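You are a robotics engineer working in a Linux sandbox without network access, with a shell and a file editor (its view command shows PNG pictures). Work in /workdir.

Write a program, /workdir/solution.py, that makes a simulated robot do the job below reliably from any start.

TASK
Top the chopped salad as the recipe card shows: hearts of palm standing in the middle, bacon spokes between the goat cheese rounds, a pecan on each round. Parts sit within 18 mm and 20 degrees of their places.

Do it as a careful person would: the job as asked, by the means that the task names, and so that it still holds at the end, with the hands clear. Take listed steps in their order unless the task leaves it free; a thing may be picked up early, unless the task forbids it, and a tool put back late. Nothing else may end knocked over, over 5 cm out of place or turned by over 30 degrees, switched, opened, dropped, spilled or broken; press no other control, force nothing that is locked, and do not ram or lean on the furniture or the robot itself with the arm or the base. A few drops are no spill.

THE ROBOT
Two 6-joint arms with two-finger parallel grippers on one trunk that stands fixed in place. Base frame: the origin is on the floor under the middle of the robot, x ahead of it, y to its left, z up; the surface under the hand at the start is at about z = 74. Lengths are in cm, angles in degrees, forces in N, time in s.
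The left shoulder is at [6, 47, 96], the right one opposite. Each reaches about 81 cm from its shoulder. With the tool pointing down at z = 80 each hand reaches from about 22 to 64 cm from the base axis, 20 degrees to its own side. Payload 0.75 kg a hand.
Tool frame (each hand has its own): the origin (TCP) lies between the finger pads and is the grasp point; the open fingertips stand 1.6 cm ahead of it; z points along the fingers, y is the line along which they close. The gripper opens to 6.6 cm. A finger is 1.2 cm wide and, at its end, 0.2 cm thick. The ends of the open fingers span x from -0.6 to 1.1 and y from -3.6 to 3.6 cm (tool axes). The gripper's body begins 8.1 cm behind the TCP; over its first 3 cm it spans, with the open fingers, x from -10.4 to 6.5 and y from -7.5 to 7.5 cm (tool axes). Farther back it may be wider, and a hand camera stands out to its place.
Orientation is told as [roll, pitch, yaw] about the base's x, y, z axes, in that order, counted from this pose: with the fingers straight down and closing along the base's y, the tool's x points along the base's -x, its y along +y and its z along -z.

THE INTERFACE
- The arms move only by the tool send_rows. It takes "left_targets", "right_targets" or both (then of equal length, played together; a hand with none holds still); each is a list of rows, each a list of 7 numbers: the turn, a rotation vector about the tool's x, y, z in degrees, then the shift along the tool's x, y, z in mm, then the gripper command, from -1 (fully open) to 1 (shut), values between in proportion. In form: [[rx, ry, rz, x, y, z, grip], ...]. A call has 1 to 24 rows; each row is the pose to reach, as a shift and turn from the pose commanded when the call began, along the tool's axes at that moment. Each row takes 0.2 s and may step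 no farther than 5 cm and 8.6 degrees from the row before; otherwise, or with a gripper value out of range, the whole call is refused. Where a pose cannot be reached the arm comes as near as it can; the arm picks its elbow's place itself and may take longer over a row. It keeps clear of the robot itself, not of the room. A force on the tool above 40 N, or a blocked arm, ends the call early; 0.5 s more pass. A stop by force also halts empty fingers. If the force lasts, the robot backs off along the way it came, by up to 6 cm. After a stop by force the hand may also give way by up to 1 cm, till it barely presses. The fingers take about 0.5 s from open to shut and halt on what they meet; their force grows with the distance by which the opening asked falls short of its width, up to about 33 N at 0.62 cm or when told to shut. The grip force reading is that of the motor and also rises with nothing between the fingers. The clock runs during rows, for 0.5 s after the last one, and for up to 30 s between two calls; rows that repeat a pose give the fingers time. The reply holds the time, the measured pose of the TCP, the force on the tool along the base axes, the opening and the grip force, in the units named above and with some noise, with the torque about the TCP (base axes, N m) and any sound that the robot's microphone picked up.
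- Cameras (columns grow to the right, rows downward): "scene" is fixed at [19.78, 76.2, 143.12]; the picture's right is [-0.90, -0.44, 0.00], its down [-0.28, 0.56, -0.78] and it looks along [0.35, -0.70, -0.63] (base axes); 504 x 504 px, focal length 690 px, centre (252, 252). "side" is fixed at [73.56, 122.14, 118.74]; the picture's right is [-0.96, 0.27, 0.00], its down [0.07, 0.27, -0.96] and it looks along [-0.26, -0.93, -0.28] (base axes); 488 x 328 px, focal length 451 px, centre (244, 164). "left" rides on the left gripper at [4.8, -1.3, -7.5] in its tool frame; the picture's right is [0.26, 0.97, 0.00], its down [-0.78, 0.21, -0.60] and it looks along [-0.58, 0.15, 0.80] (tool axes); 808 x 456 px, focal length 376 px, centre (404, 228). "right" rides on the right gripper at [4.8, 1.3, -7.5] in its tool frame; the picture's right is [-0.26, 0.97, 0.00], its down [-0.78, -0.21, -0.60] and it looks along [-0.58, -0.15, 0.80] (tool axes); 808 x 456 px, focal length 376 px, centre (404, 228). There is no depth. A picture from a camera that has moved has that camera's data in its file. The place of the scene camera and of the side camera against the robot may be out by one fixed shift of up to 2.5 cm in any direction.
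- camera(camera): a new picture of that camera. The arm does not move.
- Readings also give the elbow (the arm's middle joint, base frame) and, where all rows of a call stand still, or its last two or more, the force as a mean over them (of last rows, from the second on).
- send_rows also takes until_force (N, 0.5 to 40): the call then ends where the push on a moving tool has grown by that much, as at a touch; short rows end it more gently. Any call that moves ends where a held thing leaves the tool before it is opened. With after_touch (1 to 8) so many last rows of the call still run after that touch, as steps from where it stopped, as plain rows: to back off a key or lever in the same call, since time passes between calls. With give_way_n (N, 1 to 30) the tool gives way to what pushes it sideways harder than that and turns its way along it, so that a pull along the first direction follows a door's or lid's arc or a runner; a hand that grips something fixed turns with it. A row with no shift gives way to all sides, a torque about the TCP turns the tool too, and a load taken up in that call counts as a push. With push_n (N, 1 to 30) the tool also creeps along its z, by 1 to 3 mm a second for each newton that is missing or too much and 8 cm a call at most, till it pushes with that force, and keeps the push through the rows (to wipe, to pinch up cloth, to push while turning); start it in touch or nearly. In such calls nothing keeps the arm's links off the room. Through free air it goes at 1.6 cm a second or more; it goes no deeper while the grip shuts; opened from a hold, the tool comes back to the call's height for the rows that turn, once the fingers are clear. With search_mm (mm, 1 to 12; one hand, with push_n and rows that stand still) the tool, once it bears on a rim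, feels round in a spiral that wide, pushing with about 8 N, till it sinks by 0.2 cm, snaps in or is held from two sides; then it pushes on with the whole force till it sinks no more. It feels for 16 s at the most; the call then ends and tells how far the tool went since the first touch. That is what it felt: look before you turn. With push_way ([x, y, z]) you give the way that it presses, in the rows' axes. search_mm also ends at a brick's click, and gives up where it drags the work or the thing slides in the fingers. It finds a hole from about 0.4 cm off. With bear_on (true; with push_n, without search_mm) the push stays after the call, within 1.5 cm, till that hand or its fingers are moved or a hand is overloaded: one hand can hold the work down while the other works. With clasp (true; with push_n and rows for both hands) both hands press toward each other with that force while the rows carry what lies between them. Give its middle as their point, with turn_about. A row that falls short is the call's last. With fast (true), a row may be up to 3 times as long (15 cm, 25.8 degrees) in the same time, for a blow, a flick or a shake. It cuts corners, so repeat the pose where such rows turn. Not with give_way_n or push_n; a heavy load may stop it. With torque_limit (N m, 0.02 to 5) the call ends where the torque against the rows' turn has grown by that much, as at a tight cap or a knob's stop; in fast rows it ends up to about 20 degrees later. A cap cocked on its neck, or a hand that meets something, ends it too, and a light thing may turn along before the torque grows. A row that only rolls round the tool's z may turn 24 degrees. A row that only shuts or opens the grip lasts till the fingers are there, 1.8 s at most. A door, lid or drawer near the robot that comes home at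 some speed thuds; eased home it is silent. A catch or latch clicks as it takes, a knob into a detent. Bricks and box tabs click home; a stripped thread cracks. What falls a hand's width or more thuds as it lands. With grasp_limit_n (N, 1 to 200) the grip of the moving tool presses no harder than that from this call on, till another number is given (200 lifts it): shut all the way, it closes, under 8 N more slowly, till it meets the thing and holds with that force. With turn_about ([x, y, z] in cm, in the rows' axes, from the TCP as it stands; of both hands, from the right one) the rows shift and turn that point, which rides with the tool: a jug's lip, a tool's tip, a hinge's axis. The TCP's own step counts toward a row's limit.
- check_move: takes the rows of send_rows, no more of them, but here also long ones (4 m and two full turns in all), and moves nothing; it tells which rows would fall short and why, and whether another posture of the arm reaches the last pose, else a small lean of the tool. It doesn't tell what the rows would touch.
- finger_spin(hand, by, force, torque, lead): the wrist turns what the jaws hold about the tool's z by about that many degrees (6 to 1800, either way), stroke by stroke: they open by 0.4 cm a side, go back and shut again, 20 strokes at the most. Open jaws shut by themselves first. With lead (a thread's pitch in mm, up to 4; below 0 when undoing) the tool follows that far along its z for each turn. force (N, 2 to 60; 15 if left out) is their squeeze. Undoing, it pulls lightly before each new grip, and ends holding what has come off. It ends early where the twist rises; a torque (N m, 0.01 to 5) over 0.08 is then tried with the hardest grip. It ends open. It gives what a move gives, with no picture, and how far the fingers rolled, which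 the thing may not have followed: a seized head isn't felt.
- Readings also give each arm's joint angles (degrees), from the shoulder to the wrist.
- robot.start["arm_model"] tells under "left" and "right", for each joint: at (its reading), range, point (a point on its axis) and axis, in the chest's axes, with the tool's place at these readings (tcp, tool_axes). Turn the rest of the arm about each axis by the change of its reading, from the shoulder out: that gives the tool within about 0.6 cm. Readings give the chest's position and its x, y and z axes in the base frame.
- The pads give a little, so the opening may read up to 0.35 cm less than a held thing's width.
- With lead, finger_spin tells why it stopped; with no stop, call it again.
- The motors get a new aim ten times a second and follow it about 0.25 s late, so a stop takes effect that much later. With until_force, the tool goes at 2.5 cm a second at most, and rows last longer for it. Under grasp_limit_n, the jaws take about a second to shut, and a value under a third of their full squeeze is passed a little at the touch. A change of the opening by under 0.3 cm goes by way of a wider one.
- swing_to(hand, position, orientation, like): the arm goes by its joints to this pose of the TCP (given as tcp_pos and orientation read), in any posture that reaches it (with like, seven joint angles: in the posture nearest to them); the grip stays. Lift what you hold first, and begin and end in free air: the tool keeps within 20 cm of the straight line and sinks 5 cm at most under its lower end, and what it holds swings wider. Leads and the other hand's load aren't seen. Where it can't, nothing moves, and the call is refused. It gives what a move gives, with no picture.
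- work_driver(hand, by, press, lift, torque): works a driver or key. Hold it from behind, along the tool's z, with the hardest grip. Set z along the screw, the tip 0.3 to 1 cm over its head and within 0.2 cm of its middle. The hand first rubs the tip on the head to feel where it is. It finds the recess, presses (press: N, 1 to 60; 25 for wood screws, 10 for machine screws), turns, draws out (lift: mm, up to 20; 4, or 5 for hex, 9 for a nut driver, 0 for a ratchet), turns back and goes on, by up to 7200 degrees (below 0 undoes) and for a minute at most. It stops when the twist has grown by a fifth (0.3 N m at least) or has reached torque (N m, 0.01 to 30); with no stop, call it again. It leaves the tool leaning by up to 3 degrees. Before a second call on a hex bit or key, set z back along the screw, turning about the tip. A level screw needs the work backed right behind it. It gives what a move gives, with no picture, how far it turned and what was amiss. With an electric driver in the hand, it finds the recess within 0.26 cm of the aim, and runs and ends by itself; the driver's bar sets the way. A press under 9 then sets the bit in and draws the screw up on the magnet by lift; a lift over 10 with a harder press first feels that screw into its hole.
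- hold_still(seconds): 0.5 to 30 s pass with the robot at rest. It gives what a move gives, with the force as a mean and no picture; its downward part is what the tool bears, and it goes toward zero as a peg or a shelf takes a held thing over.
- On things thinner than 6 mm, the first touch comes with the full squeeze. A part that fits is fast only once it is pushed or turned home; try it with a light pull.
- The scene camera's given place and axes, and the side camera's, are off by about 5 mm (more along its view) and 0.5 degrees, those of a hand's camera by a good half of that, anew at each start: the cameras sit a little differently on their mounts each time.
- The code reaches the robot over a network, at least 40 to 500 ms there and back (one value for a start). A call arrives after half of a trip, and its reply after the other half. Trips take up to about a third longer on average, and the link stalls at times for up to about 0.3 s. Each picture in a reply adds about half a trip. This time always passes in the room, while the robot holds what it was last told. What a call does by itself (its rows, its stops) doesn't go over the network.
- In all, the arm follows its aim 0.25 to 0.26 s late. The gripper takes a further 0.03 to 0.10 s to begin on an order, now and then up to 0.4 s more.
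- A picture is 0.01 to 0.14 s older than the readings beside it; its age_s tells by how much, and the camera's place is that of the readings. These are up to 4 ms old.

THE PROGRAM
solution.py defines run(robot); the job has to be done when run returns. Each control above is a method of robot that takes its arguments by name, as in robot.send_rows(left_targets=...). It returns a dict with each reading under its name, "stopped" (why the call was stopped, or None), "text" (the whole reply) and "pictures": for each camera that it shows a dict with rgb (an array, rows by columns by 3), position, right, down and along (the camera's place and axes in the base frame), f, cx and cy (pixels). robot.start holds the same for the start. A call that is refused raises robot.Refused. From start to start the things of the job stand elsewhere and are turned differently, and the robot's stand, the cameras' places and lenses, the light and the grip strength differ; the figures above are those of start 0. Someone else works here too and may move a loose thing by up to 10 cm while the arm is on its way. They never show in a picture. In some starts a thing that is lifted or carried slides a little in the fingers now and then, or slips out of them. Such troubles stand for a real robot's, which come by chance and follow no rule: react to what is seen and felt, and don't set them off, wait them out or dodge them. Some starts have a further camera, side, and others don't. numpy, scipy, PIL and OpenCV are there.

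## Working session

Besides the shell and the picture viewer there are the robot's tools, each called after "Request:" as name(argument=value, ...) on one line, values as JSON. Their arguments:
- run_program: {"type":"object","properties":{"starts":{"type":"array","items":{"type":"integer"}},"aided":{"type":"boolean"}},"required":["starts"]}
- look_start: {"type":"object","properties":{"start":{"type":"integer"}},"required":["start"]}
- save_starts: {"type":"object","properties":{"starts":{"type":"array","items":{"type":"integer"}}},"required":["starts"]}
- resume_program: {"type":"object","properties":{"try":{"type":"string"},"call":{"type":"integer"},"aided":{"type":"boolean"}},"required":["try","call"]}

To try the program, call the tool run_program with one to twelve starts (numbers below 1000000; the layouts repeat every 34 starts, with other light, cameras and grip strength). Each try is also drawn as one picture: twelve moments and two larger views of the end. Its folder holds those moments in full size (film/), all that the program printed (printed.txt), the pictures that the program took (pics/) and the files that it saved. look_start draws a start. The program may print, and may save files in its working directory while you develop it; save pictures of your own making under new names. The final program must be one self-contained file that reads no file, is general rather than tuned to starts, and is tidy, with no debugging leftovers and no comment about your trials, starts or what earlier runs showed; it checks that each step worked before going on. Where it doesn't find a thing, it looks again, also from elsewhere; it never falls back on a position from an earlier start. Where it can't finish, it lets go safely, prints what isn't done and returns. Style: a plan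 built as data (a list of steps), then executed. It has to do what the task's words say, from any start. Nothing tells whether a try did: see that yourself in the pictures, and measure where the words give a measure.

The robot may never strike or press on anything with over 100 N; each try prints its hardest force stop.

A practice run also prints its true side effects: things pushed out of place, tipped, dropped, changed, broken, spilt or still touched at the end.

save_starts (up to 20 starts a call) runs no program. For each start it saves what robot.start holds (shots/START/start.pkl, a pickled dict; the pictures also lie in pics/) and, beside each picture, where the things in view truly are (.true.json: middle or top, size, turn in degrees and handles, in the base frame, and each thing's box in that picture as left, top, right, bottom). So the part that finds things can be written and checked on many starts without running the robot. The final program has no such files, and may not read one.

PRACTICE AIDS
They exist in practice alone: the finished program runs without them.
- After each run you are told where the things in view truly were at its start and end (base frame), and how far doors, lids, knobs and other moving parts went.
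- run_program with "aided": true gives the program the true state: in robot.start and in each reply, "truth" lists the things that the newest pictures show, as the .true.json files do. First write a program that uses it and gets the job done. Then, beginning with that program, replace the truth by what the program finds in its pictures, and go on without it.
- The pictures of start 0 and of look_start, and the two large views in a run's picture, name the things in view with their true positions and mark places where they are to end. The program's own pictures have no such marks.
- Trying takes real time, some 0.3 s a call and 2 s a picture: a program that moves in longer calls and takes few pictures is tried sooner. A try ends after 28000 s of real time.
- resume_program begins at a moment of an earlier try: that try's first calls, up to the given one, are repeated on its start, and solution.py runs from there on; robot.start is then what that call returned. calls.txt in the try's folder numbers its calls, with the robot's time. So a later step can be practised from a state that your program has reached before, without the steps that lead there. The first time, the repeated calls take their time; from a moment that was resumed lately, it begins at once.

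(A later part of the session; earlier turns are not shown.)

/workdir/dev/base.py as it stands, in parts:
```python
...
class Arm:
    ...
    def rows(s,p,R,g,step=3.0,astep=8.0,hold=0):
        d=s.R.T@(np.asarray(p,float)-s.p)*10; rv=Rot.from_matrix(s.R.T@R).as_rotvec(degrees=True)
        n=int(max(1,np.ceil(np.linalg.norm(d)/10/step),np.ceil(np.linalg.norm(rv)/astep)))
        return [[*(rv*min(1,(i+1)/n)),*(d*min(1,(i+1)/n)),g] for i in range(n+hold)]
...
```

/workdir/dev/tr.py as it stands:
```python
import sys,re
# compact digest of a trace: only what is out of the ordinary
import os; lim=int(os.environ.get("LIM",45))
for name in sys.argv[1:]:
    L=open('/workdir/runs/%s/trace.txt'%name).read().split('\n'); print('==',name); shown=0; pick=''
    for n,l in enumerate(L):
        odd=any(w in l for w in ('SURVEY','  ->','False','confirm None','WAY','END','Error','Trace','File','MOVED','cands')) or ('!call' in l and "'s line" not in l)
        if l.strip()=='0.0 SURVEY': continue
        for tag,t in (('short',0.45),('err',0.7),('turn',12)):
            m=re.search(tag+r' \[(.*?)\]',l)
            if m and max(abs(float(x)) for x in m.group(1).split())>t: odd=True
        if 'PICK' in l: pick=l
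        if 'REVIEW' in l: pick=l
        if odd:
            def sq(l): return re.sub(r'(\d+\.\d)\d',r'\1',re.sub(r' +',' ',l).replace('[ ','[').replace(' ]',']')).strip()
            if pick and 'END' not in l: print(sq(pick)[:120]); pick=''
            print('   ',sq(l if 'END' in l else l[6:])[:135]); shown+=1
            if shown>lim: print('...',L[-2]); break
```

Request:
run_program(starts=[35,56,99,70,77,78,79,81,83,84,85,91], aided=true)

```text
start 35: the program ran to its end; ended at 916 s after 419 calls; force stops 0; side effects: none; picture: runs/027_start35/film.png
truly, at the start (base frame, cm): salad plate middle [56.4, -1.0, 75.4], turned -88.0 degrees; heart of palm piece middle [62.5, 29.3, 75.3], turned -24.0 degrees; heart of palm piece middle [65.4, 17.3, 75.3], turned 130.0 degrees; heart of palm piece middle [46.9, 36.1, 76.3], turned 75.0 degrees; bacon strip middle [56.4, -31.1, 75.5], turned 83.0 degrees; bacon strip middle [31.9, -6.5, 74.5], turned -105.0 degrees; bacon strip middle [59.3, -50.6, 74.5], turned -175.0 degrees; goat cheese round middle [54.5, 44.7, 75.5], turned -9.0 degrees; goat cheese round middle [53.3, 36.4, 75.8], turned -85.0 degrees; goat cheese round middle [53.9, 25.0, 75.8], turned 6.0 degrees; candied pecan middle [47.0, -19.0, 75.5], turned 71.0 degrees; candied pecan middle [45.4, -28.7, 75.5], turned 173.0 degrees; candied pecan middle [45.6, -36.0, 75.5], turned 93.0 degrees; white prep board middle [52.0, -28.9, 74.5], turned -91.0 degrees; maple prep board middle [49.6, 32.0, 74.5], turned -87.0 degrees
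truly, at the end (base frame, cm): salad plate middle [56.4, -0.9, 75.4], turned -88.0 degrees; heart of palm piece middle [55.1, 0.7, 78.1], turned -70.0 degrees; heart of palm piece middle [58.3, -0.9, 78.1], turned 96.0 degrees; heart of palm piece middle [55.0, -3.2, 78.1], turned 27.0 degrees; bacon strip middle [60.4, -6.5, 77.3], turned -56.0 degrees; bacon strip middle [59.5, 4.9, 77.3], turned 54.0 degrees; bacon strip middle [49.4, -1.1, 77.3], turned -179.0 degrees; goat cheese round middle [52.9, -6.7, 77.6], turned 29.0 degrees; goat cheese round middle [63.4, -0.6, 77.6], turned -153.0 degrees; goat cheese round middle [52.5, 4.7, 77.6], turned -18.0 degrees; candied pecan middle [52.5, 4.7, 78.9], turned 122.0 degrees; candied pecan middle [53.0, -6.6, 78.9], turned -121.0 degrees; candied pecan middle [63.5, -0.8, 78.9], turned -175.0 degrees; maple prep board middle [49.6, 32.0, 74.5], turned -87.0 degrees; white prep board middle [52.1, -28.9, 74.5], turned -91.0 degrees
The salad is topped.

start 56: the program ran to its end; ended at 922 s after 425 calls; force stops 0; side effects: none; picture: runs/027_start56/film.png
truly, at the start (base frame, cm): salad plate middle [61.7, -9.5, 75.4], turned -91.0 degrees; heart of palm piece middle [44.2, 4.1, 75.3], turned 155.0 degrees; heart of palm piece middle [31.2, 19.7, 75.3], turned -164.0 degrees; heart of palm piece middle [42.0, 23.1, 75.3], turned -7.0 degrees; bacon strip middle [73.4, -44.3, 74.5], turned 119.0 degrees; bacon strip middle [59.0, -36.5, 75.5], turned -147.0 degrees; bacon strip middle [39.1, -47.5, 74.5], turned -106.0 degrees; goat cheese round middle [69.7, 23.7, 74.8], turned -57.0 degrees; goat cheese round middle [59.7, 20.6, 75.8], turned -33.0 degrees; goat cheese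 round middle [60.0, 11.3, 75.8], turned 3.0 degrees; candied pecan middle [51.3, -30.2, 75.5], turned -84.0 degrees; candied pecan middle [52.4, -41.1, 75.5], turned -2.0 degrees; candied pecan middle [52.5, -50.3, 75.5], turned -111.0 degrees; white prep board middle [57.1, -40.8, 74.5], turned -87.0 degrees; maple prep board middle [56.0, 18.5, 74.5], turned -90.0 degrees
truly, at the end (base frame, cm): salad plate middle [61.7, -9.5, 75.4], turned -91.0 degrees; heart of palm piece middle [63.7, -9.7, 78.1], turned 159.0 degrees; heart of palm piece middle [60.5, -7.9, 78.1], turned 111.0 degrees; heart of palm piece middle [60.5, -11.5, 78.1], turned -49.0 degrees; bacon strip middle [54.6, -9.4, 77.3], turned 175.0 degrees; bacon strip middle [65.1, -15.2, 77.3], turned -62.0 degrees; bacon strip middle [65.2, -3.8, 77.3], turned 55.0 degrees; goat cheese round middle [57.8, -15.4, 77.6], turned -115.0 degrees; goat cheese round middle [68.4, -9.8, 77.6], turned -119.0 degrees; goat cheese round middle [58.1, -3.8, 77.6], turned -39.0 degrees; candied pecan middle [68.1, -9.6, 78.9], turned -1.0 degrees; candied pecan middle [58.2, -3.8, 78.9], turned -60.0 degrees; candied pecan middle [57.9, -15.5, 78.9], turned 56.0 degrees; white prep board middle [57.0, -40.8, 74.5], turned -87.0 degrees; maple prep board middle [56.0, 18.5, 74.5], turned -90.0 degrees
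The salad is topped.

start 99: the program ran to its end; ended at 960 s after 454 calls; force stops 0; side effects: none; picture: runs/027_start99/film.png
truly, at the start (base frame, cm): salad plate middle [53.7, 4.6, 75.4], turned -93.0 degrees; heart of palm piece middle [36.3, 15.1, 75.3], turned 124.0 degrees; heart of palm piece middle [64.2, 34.3, 75.2], turned -96.0 degrees; heart of palm piece middle [28.7, 32.4, 75.3], turned 130.0 degrees; bacon strip middle [61.4, -28.9, 75.5], turned 71.0 degrees; bacon strip middle [62.5, -39.5, 75.1], turned 61.0 degrees; bacon strip middle [68.7, -16.4, 74.5], turned 139.0 degrees; goat cheese round middle [57.4, 45.0, 75.8], turned 4.0 degrees; goat cheese round middle [57.0, 37.8, 75.8], turned -8.0 degrees; goat cheese round middle [56.7, 30.6, 75.8], turned 0.0 degrees; candied pecan middle [48.6, -20.3, 75.5], turned 11.0 degrees; candied pecan middle [49.1, -27.4, 75.5], turned -1.0 degrees; candied pecan middle [49.8, -32.8, 75.5], turned 57.0 degrees; maple prep board middle [53.0, 38.0, 74.5], turned -93.0 degrees; white prep board middle [53.8, -27.1, 74.5], turned -86.0 degrees
truly, at the end (base frame, cm): salad plate middle [53.8, 4.6, 75.4], turned -93.0 degrees; heart of palm piece middle [55.7, 4.7, 78.1], turned 83.0 degrees; heart of palm piece middle [52.7, 6.9, 78.1], turned 5.0 degrees; heart of palm piece middle [52.3, 2.8, 78.1], turned 57.0 degrees; bacon strip middle [56.6, -1.1, 77.3], turned -64.0 degrees; bacon strip middle [57.3, 10.5, 77.3], turned 56.0 degrees; bacon strip middle [47.1, 5.1, 77.3], turned 178.0 degrees; goat cheese round middle [50.7, 10.8, 77.6], turned 29.0 degrees; goat cheese round middle [50.1, -0.9, 77.6], turned -122.0 degrees; goat cheese round middle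 [60.4, 4.4, 77.6], turned -31.0 degrees; candied pecan middle [49.8, -1.0, 78.9], turned 57.0 degrees; candied pecan middle [60.3, 4.3, 78.9], turned -3.0 degrees; candied pecan middle [50.7, 10.7, 78.9], turned -65.0 degrees; maple prep board middle [53.0, 38.0, 74.5], turned -93.0 degrees; white prep board middle [54.0, -27.1, 74.5], turned -87.0 degrees
The salad is topped.

start 70: the program ran to its end; ended at 960 s after 471 calls; force stops 0; side effects: none; picture: runs/027_start70/film.png
truly, at the start (base frame, cm): salad plate middle [53.7, 6.4, 75.4], turned -91.0 degrees; heart of palm piece middle [35.0, 13.9, 75.3], turned 106.0 degrees; heart of palm piece middle [28.8, 35.6, 75.3], turned -92.0 degrees; heart of palm piece middle [44.6, 37.3, 76.3], turned -9.0 degrees; bacon strip middle [58.5, -18.9, 75.5], turned 34.0 degrees; bacon strip middle [34.2, -38.1, 74.5], turned -171.0 degrees; bacon strip middle [60.2, -25.2, 75.5], turned -159.0 degrees; goat cheese round middle [65.3, 48.8, 74.8], turned -24.0 degrees; goat cheese round middle [55.0, 33.5, 75.8], turned -5.0 degrees; goat cheese round middle [54.3, 24.3, 75.8], turned 81.0 degrees; candied pecan middle [46.1, -18.6, 75.5], turned 13.0 degrees; candied pecan middle [45.6, -23.6, 75.5], turned -9.0 degrees; candied pecan middle [47.6, -32.9, 75.5], turned 9.0 degrees; white prep board middle [51.5, -25.2, 74.5], turned -84.0 degrees; maple prep board middle [51.0, 33.5, 74.5], turned -90.0 degrees
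truly, at the end (base frame, cm): salad plate middle [53.6, 6.4, 75.4], turned -91.0 degrees; heart of palm piece middle [56.0, 6.5, 78.1], turned 123.0 degrees; heart of palm piece middle [52.5, 8.2, 78.1], turned -6.0 degrees; heart of palm piece middle [52.6, 5.0, 78.1], turned 90.0 degrees; bacon strip middle [57.2, 12.1, 77.3], turned 56.0 degrees; bacon strip middle [56.8, 0.8, 77.3], turned -63.0 degrees; bacon strip middle [46.4, 6.8, 77.3], turned 180.0 degrees; goat cheese round middle [50.5, 12.2, 77.6], turned -47.0 degrees; goat cheese round middle [50.3, 0.6, 77.6], turned -98.0 degrees; goat cheese round middle [60.4, 6.5, 77.6], turned 67.0 degrees; candied pecan middle [60.4, 6.3, 78.9], turned -178.0 degrees; candied pecan middle [50.0, 0.7, 78.9], turned -120.0 degrees; candied pecan middle [50.5, 12.5, 78.9], turned 115.0 degrees; maple prep board middle [51.0, 33.5, 74.5], turned -90.0 degrees; white prep board middle [51.5, -25.2, 74.5], turned -84.0 degrees
The salad is topped.

start 77: the program ran to its end; ended at 844 s after 430 calls; force stops 0; side effects: none; picture: runs/027_start77/film.png
truly, at the start (base frame, cm): salad plate middle [55.4, 5.3, 75.4], turned -86.0 degrees; heart of palm piece middle [34.2, 42.5, 75.3], turned 91.0 degrees; heart of palm piece middle [37.4, 11.0, 75.3], turned -118.0 degrees; heart of palm piece middle [47.2, 26.0, 76.3], turned -158.0 degrees; bacon strip middle [54.7, -17.8, 75.0], turned -3.0 degrees; bacon strip middle [31.3, 0.6, 74.5], turned 178.0 degrees; bacon strip middle [64.9, -24.5, 74.5], turned -169.0 degrees; goat cheese round middle [63.7, 40.3, 74.8], turned 140.0 degrees; goat cheese round middle [51.1, 36.1, 75.8], turned 1.0 degrees; goat cheese round middle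 [51.8, 29.0, 75.8], turned 9.0 degrees; candied pecan middle [39.5, -16.1, 75.5], turned -21.0 degrees; candied pecan middle [40.4, -27.0, 75.5], turned 8.0 degrees; candied pecan middle [43.1, -34.0, 75.5], turned 70.0 degrees; maple prep board middle [47.1, 35.7, 74.5], turned -84.0 degrees; white prep board middle [45.0, -26.0, 74.5], turned -77.0 degrees
truly, at the end (base frame, cm): salad plate middle [55.4, 5.3, 75.4], turned -86.0 degrees; heart of palm piece middle [54.3, 7.0, 78.1], turned -6.0 degrees; heart of palm piece middle [56.8, 5.7, 78.1], turned -152.0 degrees; heart of palm piece middle [54.4, 3.7, 78.1], turned -51.0 degrees; bacon strip middle [58.5, 11.5, 77.3], turned 62.0 degrees; bacon strip middle [59.2, -0.3, 77.3], turned -61.0 degrees; bacon strip middle [48.6, 5.2, 77.3], turned -177.0 degrees; goat cheese round middle [51.8, 10.9, 77.6], turned 133.0 degrees; goat cheese round middle [52.2, -0.4, 77.6], turned -98.0 degrees; goat cheese round middle [62.1, 5.8, 77.6], turned -42.0 degrees; candied pecan middle [62.2, 5.9, 78.9], turned 2.0 degrees; candied pecan middle [52.2, -0.4, 78.9], turned -116.0 degrees; candied pecan middle [51.8, 10.8, 78.9], turned 123.0 degrees; white prep board middle [44.9, -26.2, 74.5], turned -77.0 degrees; maple prep board middle [47.1, 35.7, 74.5], turned -84.0 degrees
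The salad is topped.

start 78: the program ran to its end; ended at 1026 s after 521 calls; force stops 0; side effects: none; picture: runs/027_start78/film.png
truly, at the start (base frame, cm): salad plate middle [57.2, -4.1, 75.4], turned -86.0 degrees; heart of palm piece middle [74.5, 26.5, 75.3], turned 56.0 degrees; heart of palm piece middle [43.0, 19.9, 76.3], turned 143.0 degrees; heart of palm piece middle [54.5, 38.5, 75.3], turned -171.0 degrees; bacon strip middle [34.5, -22.1, 74.5], turned 62.0 degrees; bacon strip middle [58.5, -47.6, 75.3], turned -92.0 degrees; bacon strip middle [67.0, -30.2, 74.5], turned 96.0 degrees; goat cheese round middle [55.0, 30.7, 75.8], turned 7.0 degrees; goat cheese round middle [55.0, 23.5, 75.8], turned -5.0 degrees; goat cheese round middle [55.0, 16.3, 75.8], turned 3.0 degrees; candied pecan middle [44.0, -29.3, 75.5], turned 12.0 degrees; candied pecan middle [45.2, -34.2, 75.5], turned -70.0 degrees; candied pecan middle [46.4, -39.4, 75.5], turned 164.0 degrees; maple prep board middle [51.0, 23.5, 74.5], turned -90.0 degrees; white prep board middle [49.3, -36.1, 74.5], turned -85.0 degrees
truly, at the end (base frame, cm): salad plate middle [57.2, -4.1, 75.4], turned -86.0 degrees; heart of palm piece middle [56.2, -6.3, 78.1], turned 57.0 degrees; heart of palm piece middle [58.9, -4.3, 78.1], turned 111.0 degrees; heart of palm piece middle [56.2, -2.4, 78.1], turned 98.0 degrees; bacon strip middle [50.2, -5.1, 77.3], turned -175.0 degrees; bacon strip middle [60.0, 1.4, 77.3], turned 64.0 degrees; bacon strip middle [61.3, -9.6, 77.3], turned -60.0 degrees; goat cheese round middle [63.3, -4.1, 77.6], turned -62.0 degrees; goat cheese round middle [54.3, -10.6, 77.6], turned -130.0 degrees; goat cheese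 round middle [53.5, 1.5, 77.6], turned -38.0 degrees; candied pecan middle [52.8, 1.1, 78.9], turned 122.0 degrees; candied pecan middle [63.3, -4.3, 78.9], turned 7.0 degrees; candied pecan middle [54.0, -10.6, 78.9], turned -116.0 degrees; white prep board middle [49.3, -36.2, 74.5], turned -85.0 degrees; maple prep board middle [51.0, 23.5, 74.5], turned -90.0 degrees
The salad is topped.

start 79: the program ran to its end; ended at 998 s after 445 calls; force stops 0; side effects: none; picture: runs/027_start79/film.png
truly, at the start (base frame, cm): salad plate middle [57.5, 5.9, 75.4], turned -86.0 degrees; heart of palm piece middle [32.6, 43.7, 75.3], turned 29.0 degrees; heart of palm piece middle [41.9, 31.2, 75.3], turned -22.0 degrees; heart of palm piece middle [52.8, 32.7, 76.3], turned -63.0 degrees; bacon strip middle [68.9, -30.1, 75.1], turned -138.0 degrees; bacon strip middle [38.7, -38.9, 74.5], turned -159.0 degrees; bacon strip middle [28.6, -15.0, 74.5], turned -30.0 degrees; goat cheese round middle [48.5, 49.6, 74.8], turned -19.0 degrees; goat cheese round middle [60.6, 36.5, 75.8], turned 12.0 degrees; goat cheese round middle [62.8, 29.6, 75.8], turned 20.0 degrees; candied pecan middle [50.3, -20.5, 75.5], turned 22.0 degrees; candied pecan middle [53.2, -24.9, 75.5], turned -108.0 degrees; candied pecan middle [53.9, -34.4, 75.5], turned 18.0 degrees; white prep board middle [56.6, -26.2, 74.5], turned -75.0 degrees; maple prep board middle [56.8, 35.3, 74.5], turned -73.0 degrees
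truly, at the end (base frame, cm): salad plate middle [57.5, 5.9, 75.4], turned -86.0 degrees; heart of palm piece middle [56.3, 7.8, 78.1], turned -84.0 degrees; heart of palm piece middle [56.4, 4.2, 78.1], turned -39.0 degrees; heart of palm piece middle [59.4, 6.2, 78.1], turned -18.0 degrees; bacon strip middle [50.7, 5.4, 77.3], turned -172.0 degrees; bacon strip middle [61.7, 0.1, 77.3], turned -57.0 degrees; bacon strip middle [60.5, 12.1, 77.3], turned 62.0 degrees; goat cheese round middle [53.7, 11.3, 77.6], turned 18.0 degrees; goat cheese round middle [54.6, -0.1, 77.6], turned 25.0 degrees; goat cheese round middle [64.2, 6.5, 77.6], turned 66.0 degrees; candied pecan middle [53.7, 11.4, 78.9], turned 120.0 degrees; candied pecan middle [54.7, -0.4, 78.9], turned -113.0 degrees; candied pecan middle [63.9, 6.3, 78.9], turned -175.0 degrees; maple prep board middle [56.8, 35.3, 74.5], turned -73.0 degrees; white prep board middle [56.9, -26.0, 74.5], turned -76.0 degrees
The salad is topped.

start 81: the program ran to its end; ended at 811 s after 410 calls; force stops 0; side effects: none; picture: runs/027_start81/film.png
truly, at the start (base frame, cm): salad plate middle [54.5, 4.2, 75.4], turned 89.0 degrees; heart of palm piece middle [53.9, 25.8, 76.3], turned 45.0 degrees; heart of palm piece middle [45.3, 36.7, 76.3], turned -111.0 degrees; heart of palm piece middle [36.4, 21.7, 75.3], turned -38.0 degrees; bacon strip middle [35.3, -36.7, 74.5], turned -40.0 degrees; bacon strip middle [46.4, -41.0, 74.5], turned 28.0 degrees; bacon strip middle [58.9, -15.2, 75.5], turned -129.0 degrees; goat cheese round middle [59.0, 41.6, 75.8], turned 111.0 degrees; goat cheese round middle [56.8, 35.9, 75.8], turned -16.0 degrees; goat cheese round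 middle [57.1, 30.3, 75.8], turned 165.0 degrees; candied pecan middle [46.3, -16.3, 75.5], turned 7.0 degrees; candied pecan middle [46.3, -23.5, 75.5], turned -5.0 degrees; candied pecan middle [46.3, -30.7, 75.5], turned 3.0 degrees; white prep board middle [51.0, -23.5, 74.5], turned -90.0 degrees; maple prep board middle [52.8, 36.7, 74.5], turned -101.0 degrees
truly, at the end (base frame, cm): salad plate middle [54.5, 4.2, 75.4], turned 89.0 degrees; heart of palm piece middle [55.6, 2.2, 78.1], turned 134.0 degrees; heart of palm piece middle [52.4, 4.3, 78.1], turned -14.0 degrees; heart of palm piece middle [55.4, 6.1, 78.1], turned -117.0 degrees; bacon strip middle [61.2, 4.0, 77.3], turned -3.0 degrees; bacon strip middle [51.1, -1.6, 77.3], turned -118.0 degrees; bacon strip middle [51.2, 9.9, 77.3], turned 120.0 degrees; goat cheese round middle [47.8, 3.6, 77.6], turned -176.0 degrees; goat cheese round middle [57.9, 9.8, 77.6], turned -101.0 degrees; goat cheese round middle [57.8, -1.7, 77.6], turned 48.0 degrees; candied pecan middle [57.9, -2.1, 78.9], turned -58.0 degrees; candied pecan middle [47.4, 3.4, 78.9], turned -4.0 degrees; candied pecan middle [57.8, 10.0, 78.9], turned 58.0 degrees; maple prep board middle [52.8, 36.8, 74.5], turned -101.0 degrees; white prep board middle [51.5, -23.0, 74.5], turned -90.0 degrees
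The salad is topped.

start 83: the program ran to its end; ended at 983 s after 431 calls; force stops 0; side effects: none; picture: runs/027_start83/film.png
truly, at the start (base frame, cm): salad plate middle [55.9, 1.2, 75.4], turned -87.0 degrees; heart of palm piece middle [59.6, 22.4, 75.3], turned -162.0 degrees; heart of palm piece middle [42.8, 34.3, 76.3], turned -83.0 degrees; heart of palm piece middle [67.8, 24.8, 75.3], turned -148.0 degrees; bacon strip middle [59.5, -43.9, 75.5], turned -126.0 degrees; bacon strip middle [59.0, -35.5, 75.5], turned -93.0 degrees; bacon strip middle [40.3, -29.6, 74.5], turned 140.0 degrees; goat cheese round middle [57.9, 49.8, 74.8], turned -129.0 degrees; goat cheese round middle [51.5, 28.8, 75.8], turned -6.0 degrees; goat cheese round middle [51.4, 21.6, 75.8], turned 2.0 degrees; candied pecan middle [52.3, -20.0, 75.0], turned -22.0 degrees; candied pecan middle [50.0, -32.1, 75.5], turned -7.0 degrees; candied pecan middle [49.7, -39.3, 75.5], turned 1.0 degrees; maple prep board middle [47.5, 28.9, 74.5], turned -91.0 degrees
truly, at the end (base frame, cm): salad plate middle [55.9, 1.2, 75.4], turned -87.0 degrees; heart of palm piece middle [57.8, 1.2, 78.1], turned -138.0 degrees; heart of palm piece middle [54.5, -0.3, 78.1], turned -138.0 degrees; heart of palm piece middle [54.9, 2.8, 78.1], turned 158.0 degrees; bacon strip middle [49.1, 1.0, 77.3], turned -176.0 degrees; bacon strip middle [59.3, 6.8, 77.3], turned 61.0 degrees; bacon strip middle [59.9, -4.2, 77.3], turned -60.0 degrees; goat cheese round middle [52.2, 6.7, 77.6], turned -87.0 degrees; goat cheese round middle [52.6, -4.6, 77.6], turned 19.0 degrees; goat cheese round middle [62.5, 1.5, 77.6], turned -57.0 degrees; candied pecan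 middle [52.1, 6.6, 78.9], turned -52.0 degrees; candied pecan middle [52.3, -4.4, 78.9], turned 62.0 degrees; candied pecan middle [62.4, 1.6, 78.9], turned -179.0 degrees; maple prep board middle [47.5, 28.9, 74.5], turned -91.0 degrees; white prep board middle [55.4, -32.3, 74.5], turned -91.0 degrees
The salad is topped.

start 84: the program ran to its end; ended at 981 s after 516 calls; force stops 0; side effects: none; picture: runs/027_start84/film.png
truly, at the start (base frame, cm): salad plate middle [57.1, 5.1, 75.4], turned -92.0 degrees; heart of palm piece middle [35.4, 19.3, 75.3], turned -1.0 degrees; heart of palm piece middle [70.0, 26.5, 75.3], turned -31.0 degrees; heart of palm piece middle [45.3, 50.1, 75.3], turned 161.0 degrees; bacon strip middle [65.9, -14.8, 74.5], turned 10.0 degrees; bacon strip middle [46.8, -39.1, 74.5], turned -20.0 degrees; bacon strip middle [37.4, -30.1, 74.5], turned -147.0 degrees; goat cheese round middle [54.4, 40.8, 75.8], turned 25.0 degrees; goat cheese round middle [56.4, 32.9, 75.8], turned 68.0 degrees; goat cheese round middle [55.1, 25.4, 75.8], turned 1.0 degrees; candied pecan middle [46.1, -12.9, 75.5], turned -106.0 degrees; candied pecan middle [46.3, -23.5, 75.5], turned -5.0 degrees; candied pecan middle [46.3, -30.7, 75.5], turned 3.0 degrees; maple prep board middle [51.3, 32.7, 74.5], turned -92.0 degrees; white prep board middle [51.0, -23.5, 74.5], turned -90.0 degrees
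truly, at the end (base frame, cm): salad plate middle [57.0, 5.1, 75.4], turned -92.0 degrees; heart of palm piece middle [58.6, 5.2, 78.1], turned -36.0 degrees; heart of palm piece middle [56.4, 6.6, 78.1], turned -91.0 degrees; heart of palm piece middle [55.8, 4.0, 78.1], turned -91.0 degrees; bacon strip middle [50.5, 5.6, 77.3], turned -179.0 degrees; bacon strip middle [60.1, -0.9, 77.3], turned -64.0 degrees; bacon strip middle [60.3, 10.5, 77.3], turned 57.0 degrees; goat cheese round middle [54.0, 10.9, 77.6], turned 64.0 degrees; goat cheese round middle [53.8, -0.4, 77.6], turned 82.0 degrees; goat cheese round middle [63.1, 5.0, 77.6], turned 80.0 degrees; candied pecan middle [53.5, -0.6, 78.9], turned -123.0 degrees; candied pecan middle [63.5, 5.2, 78.9], turned -7.0 degrees; candied pecan middle [53.9, 11.2, 78.9], turned 117.0 degrees; maple prep board middle [51.3, 32.7, 74.5], turned -92.0 degrees; white prep board middle [51.0, -23.4, 74.5], turned -90.0 degrees
The salad is topped.

start 85: the program ran to its end; ended at 958 s after 468 calls; force stops 0; side effects: none; picture: runs/027_start85/film.png
truly, at the start (base frame, cm): salad plate middle [53.9, 5.7, 75.4], turned -91.0 degrees; heart of palm piece middle [39.1, 32.3, 75.3], turned -33.0 degrees; heart of palm piece middle [64.4, 24.3, 75.3], turned -16.0 degrees; heart of palm piece middle [31.1, 14.1, 75.3], turned 94.0 degrees; bacon strip middle [38.9, -40.2, 74.5], turned 93.0 degrees; bacon strip middle [63.3, -17.5, 74.5], turned 3.0 degrees; bacon strip middle [54.7, -26.4, 75.5], turned -166.0 degrees; goat cheese round middle [55.6, 45.8, 75.5], turned 85.0 degrees; goat cheese round middle [56.2, 39.4, 75.8], turned 7.0 degrees; goat cheese round middle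 [55.0, 26.3, 75.8], turned 3.0 degrees; candied pecan middle [43.0, -15.1, 75.5], turned 9.0 degrees; candied pecan middle [44.3, -21.9, 75.5], turned 111.0 degrees; candied pecan middle [43.6, -29.4, 75.5], turned 5.0 degrees; white prep board middle [48.0, -22.1, 74.5], turned -88.0 degrees; maple prep board middle [51.0, 33.5, 74.5], turned -90.0 degrees
truly, at the end (base frame, cm): salad plate middle [53.9, 5.8, 75.4], turned -91.0 degrees; heart of palm piece middle [52.5, 7.6, 78.1], turned -94.0 degrees; heart of palm piece middle [55.6, 5.8, 78.1], turned -62.0 degrees; heart of palm piece middle [52.6, 4.0, 78.1], turned 60.0 degrees; bacon strip middle [57.0, -0.1, 77.3], turned -61.0 degrees; bacon strip middle [47.1, 5.9, 77.3], turned 180.0 degrees; bacon strip middle [57.2, 11.4, 77.3], turned 56.0 degrees; goat cheese round middle [60.3, 5.8, 77.6], turned -42.0 degrees; goat cheese round middle [50.7, 11.5, 77.6], turned 25.0 degrees; goat cheese round middle [50.5, -0.1, 77.6], turned -98.0 degrees; candied pecan middle [60.2, 6.2, 78.9], turned -178.0 degrees; candied pecan middle [50.1, -0.5, 78.9], turned -123.0 degrees; candied pecan middle [50.4, 11.6, 78.9], turned -61.0 degrees; maple prep board middle [51.0, 33.5, 74.5], turned -90.0 degrees; white prep board middle [48.2, -22.0, 74.5], turned -87.0 degrees
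The salad is topped.

start 91: the program ran to its end; ended at 846 s after 419 calls; force stops 1, the hardest at 40 N; side effects: none; picture: runs/027_start91/film.png
truly, at the start (base frame, cm): salad plate middle [46.8, 5.8, 75.4], turned 94.0 degrees; heart of palm piece middle [33.1, 23.7, 75.3], turned -141.0 degrees; heart of palm piece middle [68.6, 26.7, 75.3], turned 3.0 degrees; heart of palm piece middle [63.8, 28.1, 75.3], turned 37.0 degrees; bacon strip middle [63.2, -43.3, 74.5], turned -50.0 degrees; bacon strip middle [36.8, -32.8, 74.5], turned -38.0 degrees; bacon strip middle [70.8, -31.5, 74.5], turned -89.0 degrees; goat cheese round middle [55.2, 49.5, 74.8], turned 110.0 degrees; goat cheese round middle [55.0, 33.5, 75.8], turned -5.0 degrees; goat cheese round middle [55.0, 26.3, 75.8], turned 3.0 degrees; candied pecan middle [46.8, -12.4, 75.5], turned 37.0 degrees; candied pecan middle [46.3, -23.5, 75.5], turned -5.0 degrees; candied pecan middle [46.0, -29.2, 75.5], turned -94.0 degrees; white prep board middle [51.0, -23.5, 74.5], turned -90.0 degrees; maple prep board middle [51.0, 33.5, 74.5], turned -90.0 degrees; recipe card middle [78.3, -1.6, 87.3], turned -87.0 degrees
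truly, at the end (base frame, cm): salad plate middle [46.8, 5.8, 75.4], turned 94.0 degrees; heart of palm piece middle [48.3, 4.0, 78.1], turned -149.0 degrees; heart of palm piece middle [44.2, 5.6, 78.1], turned -3.0 degrees; heart of palm piece middle [48.0, 7.7, 78.1], turned 23.0 degrees; bacon strip middle [43.1, 11.5, 77.3], turned 124.0 degrees; bacon strip middle [53.8, 6.5, 77.3], turned 4.0 degrees; bacon strip middle [43.6, -0.2, 77.3], turned -117.0 degrees; goat cheese round middle [40.2, 5.3, 77.6], turned 64.0 degrees; goat cheese round middle [49.8, 11.8, 77.6], turned -1.0 degrees; goat cheese round middle [50.5, 0.5, 77.6], turned 35.0 degrees; candied pecan middle [40.1, 5.3, 78.9], turned -1.0 degrees; candied pecan middle [50.5, 0.2, 78.9], turned -56.0 degrees; candied pecan middle [49.6, 11.9, 78.9], turned -116.0 degrees; maple prep board middle [51.0, 33.5, 74.5], turned -90.0 degrees; white prep board middle [51.1, -23.3, 74.5], turned -90.0 degrees
The salad is topped.
```

```bash
cd /workdir && python3 dev/score.py runs/027_* | cut -c1-200; LIM=8 python3 dev/tr.py runs/027_start78 runs/027_start84 runs/027_start91 | cut -c1-220
```

```text
Traceback (most recent call last):
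  File "/workdir/dev/score.py", line 26, in <module>
    d=pickle.load(open('/workdir/runs/%s/log.pkl'%name,'rb')); seen={}
                  ~~~~^^^^^^^^^^^^^^^^^^^^^^^^^^^^^^^^^^^^^^
FileNotFoundError: [Errno 2] No such file or directory: '/workdir/runs/runs/027_start35/log.pkl'
Traceback (most recent call last):
  File "/workdir/dev/tr.py", line 5, in <module>
    L=open('/workdir/runs/%s/trace.txt'%name).read().split('\n'); print('==',name); shown=0; pick=''
      ~~~~^^^^^^^^^^^^^^^^^^^^^^^^^^^^^^^^^^^
FileNotFoundError: [Errno 2] No such file or directory: '/workdir/runs/runs/027_start78/trace.txt'
```

```bash
cd /workdir && python3 dev/score.py $(cd runs; ls -d 027_*) | cut -c1-200; LIM=8 python3 dev/tr.py 027_start78 027_start84 027_start91 | cut -c1-220
```

```text
027_start35 OK  h 1/3/8 mm | b 1/3/5 mm 8/1/2 deg | g 3/4/4 mm | c 4/4/3 mm 3/0/3 deg
027_start56 OK  h 2/3/4 mm | b 1/4/2 mm 4/4/1 deg | g 2/4/5 mm | c 3/3/4 mm 0/1/3 deg
027_start70 OK  h 5/2/3 mm | b 2/6/2 mm 3/1/2 deg | g 2/2/2 mm | c 1/3/2 mm 3/4/1 deg
027_start77 OK  h 6/1/2 mm | b 3/4/1 mm 2/1/5 deg | g 0/2/4 mm | c 2/2/4 mm 2/1/0 deg
027_start78 OK  h 4/1/5 mm | b 5/6/4 mm 0/1/4 deg | g 7/1/5 mm | c 9/7/5 mm 3/2/0 deg
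027_start79 OK  h 2/3/3 mm | b 2/2/5 mm 2/4/1 deg | g 1/2/0 mm | c 3/1/3 mm 1/4/3 deg
027_start81 OK  h 2/4/3 mm | b 1/1/1 mm 3/2/1 deg | g 7/1/2 mm | c 10/5/2 mm 3/3/1 deg
027_start83 OK  h 1/1/6 mm | b 5/2/4 mm 2/1/3 deg | g 1/1/3 mm | c 2/3/7 mm 2/5/1 deg
027_start84 OK  h 4/4/6 mm | b 3/3/1 mm 1/3/2 deg | g 6/2/4 mm | c 4/2/1 mm 5/1/1 deg
027_start85 OK  h 2/5/3 mm | b 2/1/1 mm 3/1/0 deg | g 3/2/2 mm | c 7/3/7 mm 3/0/2 deg
027_start91 OK  h 7/5/4 mm | b 3/4/2 mm 1/0/0 deg | g 1/3/1 mm | c 0/1/2 mm 5/0/0 deg
027_start99 OK  h 2/6/5 mm | b 3/2/3 mm 1/1/1 deg | g 2/2/1 mm | c 2/1/4 mm 0/2/0 deg
== 027_start78
173.1 PICK call 76 right cost 1.0 h[32.9 8.8 75.2] t0 y1 q0.7 => h[58.8 -5.1 78.1] t0 y4 q0.0
    confirm None TRUE[33.2 9.7 75.3] t0 y144
    picked False w 6.6
    -> h[32.9 8.9 75.1] t0 y-37 q0.6 TRUE[33.2 9.7 75.3] t0 y144
317.6 PICK call 147 right cost 0.6 h[33. -0.2 75.2] t0 y0 q0.6 => h[55.8 -7.1 78.1] t0 y-116 q0.0
    confirm None TRUE[33.5 0.6 75.3] t0 y67
    picked False w 6.6
    -> h[33.2 -0.1 75.7] t0 y-15 q0.6 TRUE[33.5 0.6 75.3] t0 y67
377.8 REVIEW
    -> b[57.6 -48.7 75.1] t14 y-90 q0.9 TRUE[58.5 -47.6 75.3] t16 y-92
459.2 PICK call 216 right cost 5.2 b[66.2 -31.3 74.8] t0 y95 q0.9 => b[60.5 -10.8 77.3] t0 y-55 q0.0
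    picked False w 4.2
    -> b[66.7 -31.4 74.4] t0 y96 q0.9 TRUE[67.3 -30.2 74.5] t0 y96
... 1026.2 END cpu 145 pictures 112 calls 521
== 027_start84
211.3 REVIEW
    -> h[55.8 3.6 78.1] t0 y3 q0.6 TRUE[55.8 3.6 78.1] t0 y-90
242.7 REVIEW
    -> h[55.8 3.6 78.0] t0 y-17 q0.6 TRUE[55.8 3.6 78.1] t0 y-90
744.7 PICK call 390 left cost 2.8 p[32.8 -9.0 74.4] t0 y90 q0.9 => p[63.5 5. 78.8] t0 y-1 q0.0
    ease [32.7 -9.4 74.2] lean45 slack 7.3 short [-0.5 0.2 -0.2] calls 4 aim-pose [-0.0 0.0 -0.0] sup 4.6
    picked False w 3.9
    -> p[32.7 -9.1 74.4] t0 y91 q1.0 TRUE[32.6 -9.1 74.5] t0 y-89
782.5 PICK call 409 left cost 2.9 p[32.7 -9.1 74.4] t0 y91 q1.0 => p[63.5 5. 78.8] t0 y-1 q0.0
    -> p[46.2 -12.8 75.4] t0 y74 q1.0 TRUE[46.1 -12.9 75.5] t0 y-106
    980.8 END cpu 159 pictures 102 calls 516
== 027_start91
349.1 PICK call 172 right cost 1.1 b[62.2 -43.3 74.5] t0 y-49 q0.9 => b[43.1 -0.1 77.3] t0 y-116 q0.0
    !call 176 stopped in row 7 (right hand): the force on the tool passed its limit at 40 N (the readings are from after the [-3.2, 0.5, -0
    GO False [64.0 -45.5 80.7] lean7
    picked False w 6.6
    cands b[66.5 -33.7 74.1] t0 y-88 q0.7 ; b[62.2 -43.3 74.5] t0 y-49 q0.6
    -> b[66.5 -33.7 74.1] t0 y-88 q0.7 TRUE[70.8 -31.5 74.5] t0 y-89
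428.1 PICK call 207 right cost 6.7 b[66.5 -33.7 74.1] t0 y-88 q0.7 => b[29. -1. 74.5] t0 y-90 q0.0
    confirm None TRUE[63.2 -43.3 74.5] t0 y-50
    picked False w 6.5
    cands b[62.3 -43.4 74.4] t0 y-50 q0.9 ; b[66.1 -33.2 74.4] t0 y5 q0.0
    -> b[62.3 -43.4 74.4] t0 y-50 q0.9 TRUE[63.2 -43.3 74.5] t0 y-50
...  845.5 END cpu 139 pictures 87 calls 419
```

```bash
cd /workdir && grep -n "PICK call 172" -B3 -A22 runs/027_start91/trace.txt | cut -c1-420; sed -n 172,181p runs/027_start91/calls.txt | cut -c1-260; ls runs/027_start91/pics | sed -n 1,200p | tr '\n' ' ' | cut -c1-1500
```

```text
61- 341.9   ease [52.87  6.36 77.16] lean22 slack 2.7 short [-0.1  -0.1   0.06] calls 6 aim-pose [-0.28 -0.3  -0.27] sup 0.6
62- 349.1   confirm b[52.88  6.39 77.3 ] t0 y4 q0.97  TRUE[53.8  6.5 77.3] t0 y4
63- 349.1   placed True b[52.88  6.39 77.3 ] t0 y4 q0.97 err [0.1  0.02 0.  ]  TRUE[53.8  6.5 77.3] t0 y4
64: 349.1 PICK call 172 right cost 1.1 b[ 62.25 -43.36  74.56] t0 y-49 q0.97 => b[43.16 -0.12 77.3 ] t0 y-116 q0.00
65- 361.8    !call 176 stopped in row 7 (right hand): the force on the tool passed its limit at 40 N (the readings are from after the [-3.2, 0.5, -0.9] w 6.6 []
66- 361.8 GO False [ 64.09 -45.51  80.74] lean7
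67- 361.8   picked False w 6.6
68- 361.8 AGAIN call 176 b[ 62.25 -43.36  74.56] t0 y-49 q0.97
69- 373.8   study b[ 62.25 -43.36  74.56] t0 y-49 q0.97 -> b[ 62.3  -43.36  74.5 ] t0 y-49 q0.65  TRUE[ 63.2 -43.3  74.5] t0 y-50
70- 373.8   cands b[ 66.57 -33.72  74.14] t0 y-88 q0.74 ; b[ 62.29 -43.35  74.51] t0 y-49 q0.65
71- 373.8   -> b[ 66.57 -33.72  74.14] t0 y-88 q0.74 TRUE[ 70.8 -31.5  74.5] t0 y-89
72- 373.8 PICK call 182 right cost 6.6 b[ 69.85 -31.62  74.76] t0 y-87 q0.96 => b[43.16 -0.12 77.3 ] t0 y-116 q0.00
73- 392.9   confirm b[ 70.01 -31.75  74.79] t0 y-87 q0.96  TRUE[ 70.8 -31.5  74.5] t0 y-89
74- 399.6   ease [ 70.18 -31.46  74.44] lean37 slack 0.4 short [-0.14  0.19 -0.  ] calls 5 aim-pose [-0.04  0.    0.  ] sup 8.9
75- 405.2   grip calls 3 slid [-0.44  0.62  0.13] sup 2.5 g 9.9
76- 405.2   picked True w 2.13
77- 410.5   hold  w 2.13 shift [-0.33 -0.05  0.07] turn [0.   0.   1.56]
78- 420.1   ease [43.14 -0.07 77.26] lean37 slack 11.2 short [ 0.02 -0.01  0.05] calls 7 aim-pose [-0.52  0.24 -0.04] sup -0.8
79- 428.1   confirm b[42.99 -0.22 77.28] t0 y-116 q0.90  TRUE[43.6 -0.2 77.3] t0 y-117
80- 428.1   placed True b[42.99 -0.22 77.28] t0 y-116 q0.90 err [-0.17 -0.1  -0.02]  TRUE[43.6 -0.2 77.3] t0 y-117
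81- 428.1 PICK call 207 right cost 6.7 b[ 66.57 -33.72  74.14] t0 y-88 q0.74 => b[29.  -1.  74.5] t0 y-90 q0.00
82- 448.9   confirm None  TRUE[ 63.2 -43.3  74.5] t0 y-50
83- 448.9   picked False w 6.59
84- 448.9 AGAIN call 209 b[ 66.57 -33.72  74.14] t0 y-88 q0.74
85- 464.7   study b[ 66.57 -33.72  74.14] t0 y-88 q0.74 -> b[ 66.12 -33.29  74.47] t0 y5 q0.00  TRUE[ 63.2 -43.3  74.5] t0 y-50
86- 464.7   cands b[ 62.33 -43.45  74.49] t0 y-50 q0.95 ; b[ 66.12 -33.29  74.47] t0 y5 q0.00
172 349.2 s camera
173 353.8 s send_rows
174 358.5 s send_rows
175 359.8 s send_rows
176 361.8 s send_rows
177 363.9 s send_rows
178 364.0 s camera
179 368.8 s send_rows
180 369.0 s camera
181 373.8 s send_rows
000_left.json 000_left.png 000_right.json 000_right.png 000_scene.json 000_scene.png 000_side.json 000_side.png 005_left.json 005_left.png 007_left.json 007_left.png 010_left.json 010_left.png 012_left.json 012_left.png 015_left.json 015_left.png 017_left.json 017_left.png 020_left.json 020_left.png 022_left.json 022_left.png 025_left.json 025_left.png 027_left.json 027_left.png 034_right.json 034_right.png 036_right.json 036_right.png 039_right.json 039_right.png 041_right.json 041_right.png 044_right.json 044_right.png 046_right.json 046_right.png 049_right.json 049_right.png 051_right.json 051_right.png 054_right.json 054_right.png 056_right.json 056_right.png 061_left.json 061_left.png 064_left.json 064_left.png 066_left.json 066_left.png 069_left.json 069_left.png 082_left.json 082_left.png 094_left.json 094_left.png 097_left.json 097_left.png 110_left.json 110_left.png 118_left.json 118_left.png 121_left.json 121_left.png 131_left.json 131_left.png 140_left.json 140_left.png 142_left.json 142_left.png 144_left.json 144_left.png 147_left.json 147_left.png 152_right.json 152_right.png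 163_right.json 163_right.png 173_right.json 173_right.png 176_left.json 176_left.png 190_left.json 190_left.png 201_left.json 201_left.png 208_right.json 208_right.png 210_right.json 210_right.png 212_right.json 212_right.png 216_right.json 216_right.png 228_right.json 228_right.png 239_right.json 239_right.png 242_right.json 242_right.png 244_right.json 244_right.png 247_right.json 247_righ
```

```bash
cd /workdir && cat dev/trace.py | head -70; python3 - <<'P'
import pickle
d=pickle.load(open('runs/027_start91/log.pkl','rb'))
print(type(d), len(d)); 
e=d[5] if isinstance(d,list) else None
print(type(e), (e.keys() if isinstance(e,dict) else [type(x) for x in e]) if e is not None else d.keys())
P
```

```text
# ==== development tracing (not part of the final program)
import pickle as _pk, time as _tm
np.set_printoptions(precision=2, suppress=True, linewidth=200)
_LOG = dict(views=[], events=[]); _F = open('trace.txt', 'w'); _ST = dict(clock=0, truth={}, n=0, off=np.zeros(3))
def _say(*a):
    print('%6.1f' % _ST['clock'], *a, file=_F, flush=True)
def _p(p):
    return 'None' if p is None else '%s%s t%d y%d q%.2f' % (p.kind.name[0], p.centre, p.tilt, bearing(p.axes[:, 0]), p.quality)
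def _tr(p):
    T = [t for t in _ST.get('last') or [] if t['name'][0] == {'p': 'c'}.get(p.kind.name[0], p.kind.name[0]) and t['size'][0] < 7]
    if not T: return ''
    t = min(T, key=lambda t: norm(t['centre'] - p.centre)); return ' TRUE%s t%d y%d' % (np.array(t['centre']), t['tilt'], t['yaw'])
class _Rec:
    def __init__(s, robot): s.r = robot; s.start = robot.start; s.Refused = robot.Refused; s.last = robot.start
    def send_rows(s, **k):
        r = s.last = s.r.send_rows(**k); _ST['clock'] = r['clock']; _ST['n'] += 1
        if r.get('truth'): _ST['last'] = r['truth']
        _LOG.setdefault('calls', []).append((_ST['n'], {'rows': k} | {n: v for n, v in r.items() if n not in ('truth', 'text', 'pictures')}))
        side = 'left' if 'left_targets' in k else 'right'
        extra = [l for l in r['text'].split('\n') if any(w in l.lower() for w in ('sound', 'short', 'heard', 'left the', 'out of reach', 'would meet'))]
        if r['stopped'] or extra: _say('   !call', _ST['n'], str(r['stopped']).replace('the force on the tool changed by as much as was asked; the commanded pose now lies on the row', '')[:110], r[side + '_contact_force'], 'w', r[side + '_width'], [e[:110] for e in extra])
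        return r
    def camera(s, camera):
        r = s.r.camera(camera=camera); _ST['n'] += 1
        if r.get('truth'): _ST['last'] = r['truth']
        _LOG['views'].append(dict(cam=camera, call=_ST['n'], pic={k: v for k, v in r['pictures'][camera].items() if k != 'rgb'}, truth=r.get('truth'),
                                  read={n: v for n, v in s.last.items() if n not in ('truth', 'text', 'pictures')}))
        return r
def _wrap(cls, name, before=None, after=None):
    f = cls[name] if isinstance(cls, dict) else getattr(cls, name)
    def g(*a, **k):
        if before: before(*a, **k)
        r = f(*a, **k)
        if after: after(r, *a, **k)
        return r
    if isinstance(cls, dict): cls[name] = g
    else: setattr(cls, name, staticmethod(g) if isinstance(cls.__dict__[name], staticmethod) else g)
def _ev(tag, **k): _LOG['events'].append(dict(tag=tag, view=len(_LOG['views']) - 1, **k))
def _d(p): return p and (p.kind.name, p.centre.copy(), p.axes.copy(), p.quality)
def _lean(ax): return 'lean%d' % angle_between(ax[:, 2], -UP)
_wrap(globals(), 'calibrate', after=lambda r, arms, v: (_say('cal', round(r, 3), *[a.errors for a in arms]), _LOG.update(errors=[a.errors for a in arms])))
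_wrap(Cook, 'survey', lambda c: _say('SURVEY'), lambda r, c: (_say('plate', c.scene.middle, round(bearing(c.scene.axes[:, 0])), '\n' + '\n'.join('       ' + _p(p) for p in c.scene.parts)),
      _ev('scene', plate=(c.scene.middle, c.scene.axes), boards=c.scene.boards, parts=[_d(p) for p in c.scene.parts])))
_wrap(Cook, 'adopt', lambda c, cand, looks: (_ST.update(known=list(c.scene.parts)), _say('  cands', ' ; '.join(_p(p) for p in cand[:2])) if len(c.scene.parts) > 10 and len(cand) > 1 else 0))
_wrap(Cook, 'study', after=lambda r, c, p, v: (_say('  study', _p(p), '->', _p(r), _tr(r)), _ev('study', prior=_d(p), part=_d(r))))
def _new(c): return [p for p in c.scene.parts if p not in _ST['before']]
_wrap(Cook, 'find_again', lambda c, p: (_ST.update(before=list(c.scene.parts)), _say('AGAIN call', _ST['n'], _p(p))),
      lambda r, c, p: (_say('  ->', *[_p(q) + _tr(q) for q in _new(c)[:2]]), _ev('again', parts=[_d(q) for q in _new(c)])))
_wrap(Cook, 'review', lambda c: _say('REVIEW'), lambda r, c: (_say(' ; '.join(_p(p) for p in c.scene.parts if norm(p.centre - c.scene.middle) < 14)), _ev('review', parts=[_d(p) for p in c.scene.parts])))
_wrap(Cook, 'pick', lambda c, k: _say('PICK call', _ST['n'], k.arm.side, 'cost %.1f' % k.cost, _p(k.part), '=>', _p(k.goal)), lambda r, c, k: _say('  picked', r, 'w', k.arm.width))
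_wrap(Cook, 'confirm', after=lambda r, c, p, v: (_say('  confirm', _p(r), _tr(p)), _ev('confirm', prior=_d(p), part=_d(r), parts=[_d(q) for q in c.scene.parts])))
_wrap(Cook, 'place', after=lambda r, c, k: (_say('  placed', r, _p(k.part), 'err', k.part.centre - k.goal.centre, _tr(k.part)), _ev('placed', part=_d(k.part))))
_wrap(Cook, 'hold_seen', after=lambda r, kind, h, v: (_say('  hold', 'unseen' if r is h else '', 'w', v.width, 'shift', (h.tips[0] @ h.axes[0] - r.tips[0] @ r.axes[0]), 'turn', rotvec_of(r.axes[0].T @ h.axes[0])),
      _ev('hold', kind=kind.name, nominal=(h.tips, h.axes, h.widths), seen=(r.tips, r.axes, r.widths))))
_wrap(Cook, 'set_down', after=lambda r, *a: r or _say('SET DOWN False'))
_wrap(Arm, 'take_hold', lambda a: _ST.update(p0=a.pose[0], n1=_ST['n']), lambda r, a: _say('  grip calls', _ST['n'] - _ST['n1'], 'slid', a.pose[0] - _ST['p0'], 'sup %.1f' % a.support, 'g', a.reply[a.side + '_finger_force']))
_wrap(Cook, 'draw_near', lambda c, d: _say('DRAG call', _ST['n'], _p(d.part), _tr(d.part), d.start[0], _lean(d.start[1]), d.stroke))
_wrap(Cook, 'way_out', lambda *a: _say('WAY OUT'))
_wrap(Cook, 'go', after=lambda r, a, pose: r or _say('GO False', pose[0], _lean(pose[1])))
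_wrap(Scene, 'plate_has_moved', after=lambda r, s, v: r and _say('PLATE MOVED?', len(v), 'call', _ST['n']))
_wrap(Arm, 'ease_to', lambda a, *x, **k: _ST.update(n0=_ST['n']), lambda r, a, tip, ax, *x, **k: _say('  ease', tip, _lean(ax), 'slack %.1f' % a.slack(tip, ax), 'short', tip - a.pose[0], 'calls', _ST['n'] - _ST['n0'], 'aim-pose', a.aimed[0] - a.pose[0], 'sup %.1f' % a.support))
_run = run
def run(robot):
    import traceback
    try: _run(_Rec(robot))
    except Exception: traceback.print_exc(file=_F); traceback.print_exc()
    _say('END cpu %.0f pictures %d calls %d' % (_tm.process_time(), len(_LOG['views']), _ST['n']))
    _pk.dump(dict(start=robot.start, **_LOG), open('log.pkl', 'wb'))
<class 'dict'> 5
<class 'NoneType'> dict_keys(['start', 'views', 'events', 'calls', 'errors'])
```

```bash
cd /workdir && python3 - <<'P'
import pickle, numpy as np
np.set_printoptions(precision=1,suppress=True,linewidth=200)
d=pickle.load(open('runs/027_start91/log.pkl','rb'))
for n,c in d['calls']:
    if 170<=n<=177:
        k=c['rows']; rows=np.array(k.get('right_targets',k.get('left_targets')))
        print(n,len(rows),'last row',rows[-1],'pos',c['right_tcp_pos'],c['right_orientation'],'F',c['right_contact_force'],'J',c['right_joint angles'],'\n   ',c['stopped'])
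        if n==176: print(rows)
P
```

```text
170 6 last row [ -0.1  -0.1  -0.1 -24.7  -1.9 -54.8  -0.2] pos [28.62, -40.12, 100.14] [-1.8, -2.4, 2.2] F [1.1, 0.7, -0.3] J [19.0, -23.4, 0.0, 124.5, -2.5, 77.1, 17.3] 
    None
171 16 last row [   4.4   16.   -72.9    7.4  -34.2 -107.6   -1. ] pos [28.61, -40.12, 100.15] [-1.8, -2.4, 2.2] F [1.3, -0.3, -1.1] J [19.0, -23.4, 0.0, 124.5, -2.5, 77.1, 17.3] 
    None
173 16 last row [ -19.7    2.3   73.5 -292.   238.9 -204.4   -1. ] pos [28.61, -40.12, 100.16] [-1.8, -2.5, 2.2] F [1.8, 0.7, -0.2] J [19.0, -23.4, 0.0, 124.5, -2.5, 77.1, 17.3] 
    None
174 20 last row [  -8.2   -2.9 -129.2 -354.   -57.9  157.5   -1. ] pos [64.73, -44.8, 86.0] [0.0, -3.9, 131.4] F [-5.4, -0.6, 1.1] J [1.1, 65.8, 0.0, 18.5, 3.0, 98.3, -129.9] 
    None
175 3 last row [-0.5 -0.4 -0.3  2.5  0.2 37.6 -1. ] pos [65.49, -44.86, 86.42] [-2.3, -2.2, 132.2] F [-30.1, -0.2, 6.4] J [1.0, 63.6, 0.0, 22.0, 3.1, 94.2, -131.0] 
    None
176 7 last row [-2.5 -1.8  0.6 -0.3 10.4 42.4 -1. ] pos [65.42, -45.35, 87.12] [-2.2, -2.1, 131.6] F [-3.2, 0.5, -0.9] J [0.6, 63.2, 0.0, 21.4, 3.0, 95.1, -130.8] 
    stopped in row 7 (right hand): the force on the tool passed its limit at 40 N (the readings are from after the stop); the commanded pose is now the measured one
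[[  0.7   0.6   0.   -0.8  -0.6 -17.6  -1. ]
 [  1.5   1.3   0.   -1.7  -1.1 -35.2  -1. ]
 [ -0.3  -0.    0.9  -3.8   7.6 -35.3  -1. ]
 [ -1.5  -1.    0.9  -2.5   8.4  -9.4  -1. ]
 [ -2.4  -1.7   0.8  -1.3   9.3  16.6  -1. ]
 [ -2.5  -1.8   0.6  -0.3  10.4  42.4  -1. ]
 [ -2.5  -1.8   0.6  -0.3  10.4  42.4  -1. ]]
177 7 last row [  5.8  10.4  10.5  18.2  35.9 -25.5  -1. ] pos [64.02, -49.17, 89.16] [-8.3, 7.1, 120.4] F [8.6, 0.1, 0.3] J [-1.6, 42.9, 0.0, 57.0, -1.7, 69.4, -122.1] 
    None
```

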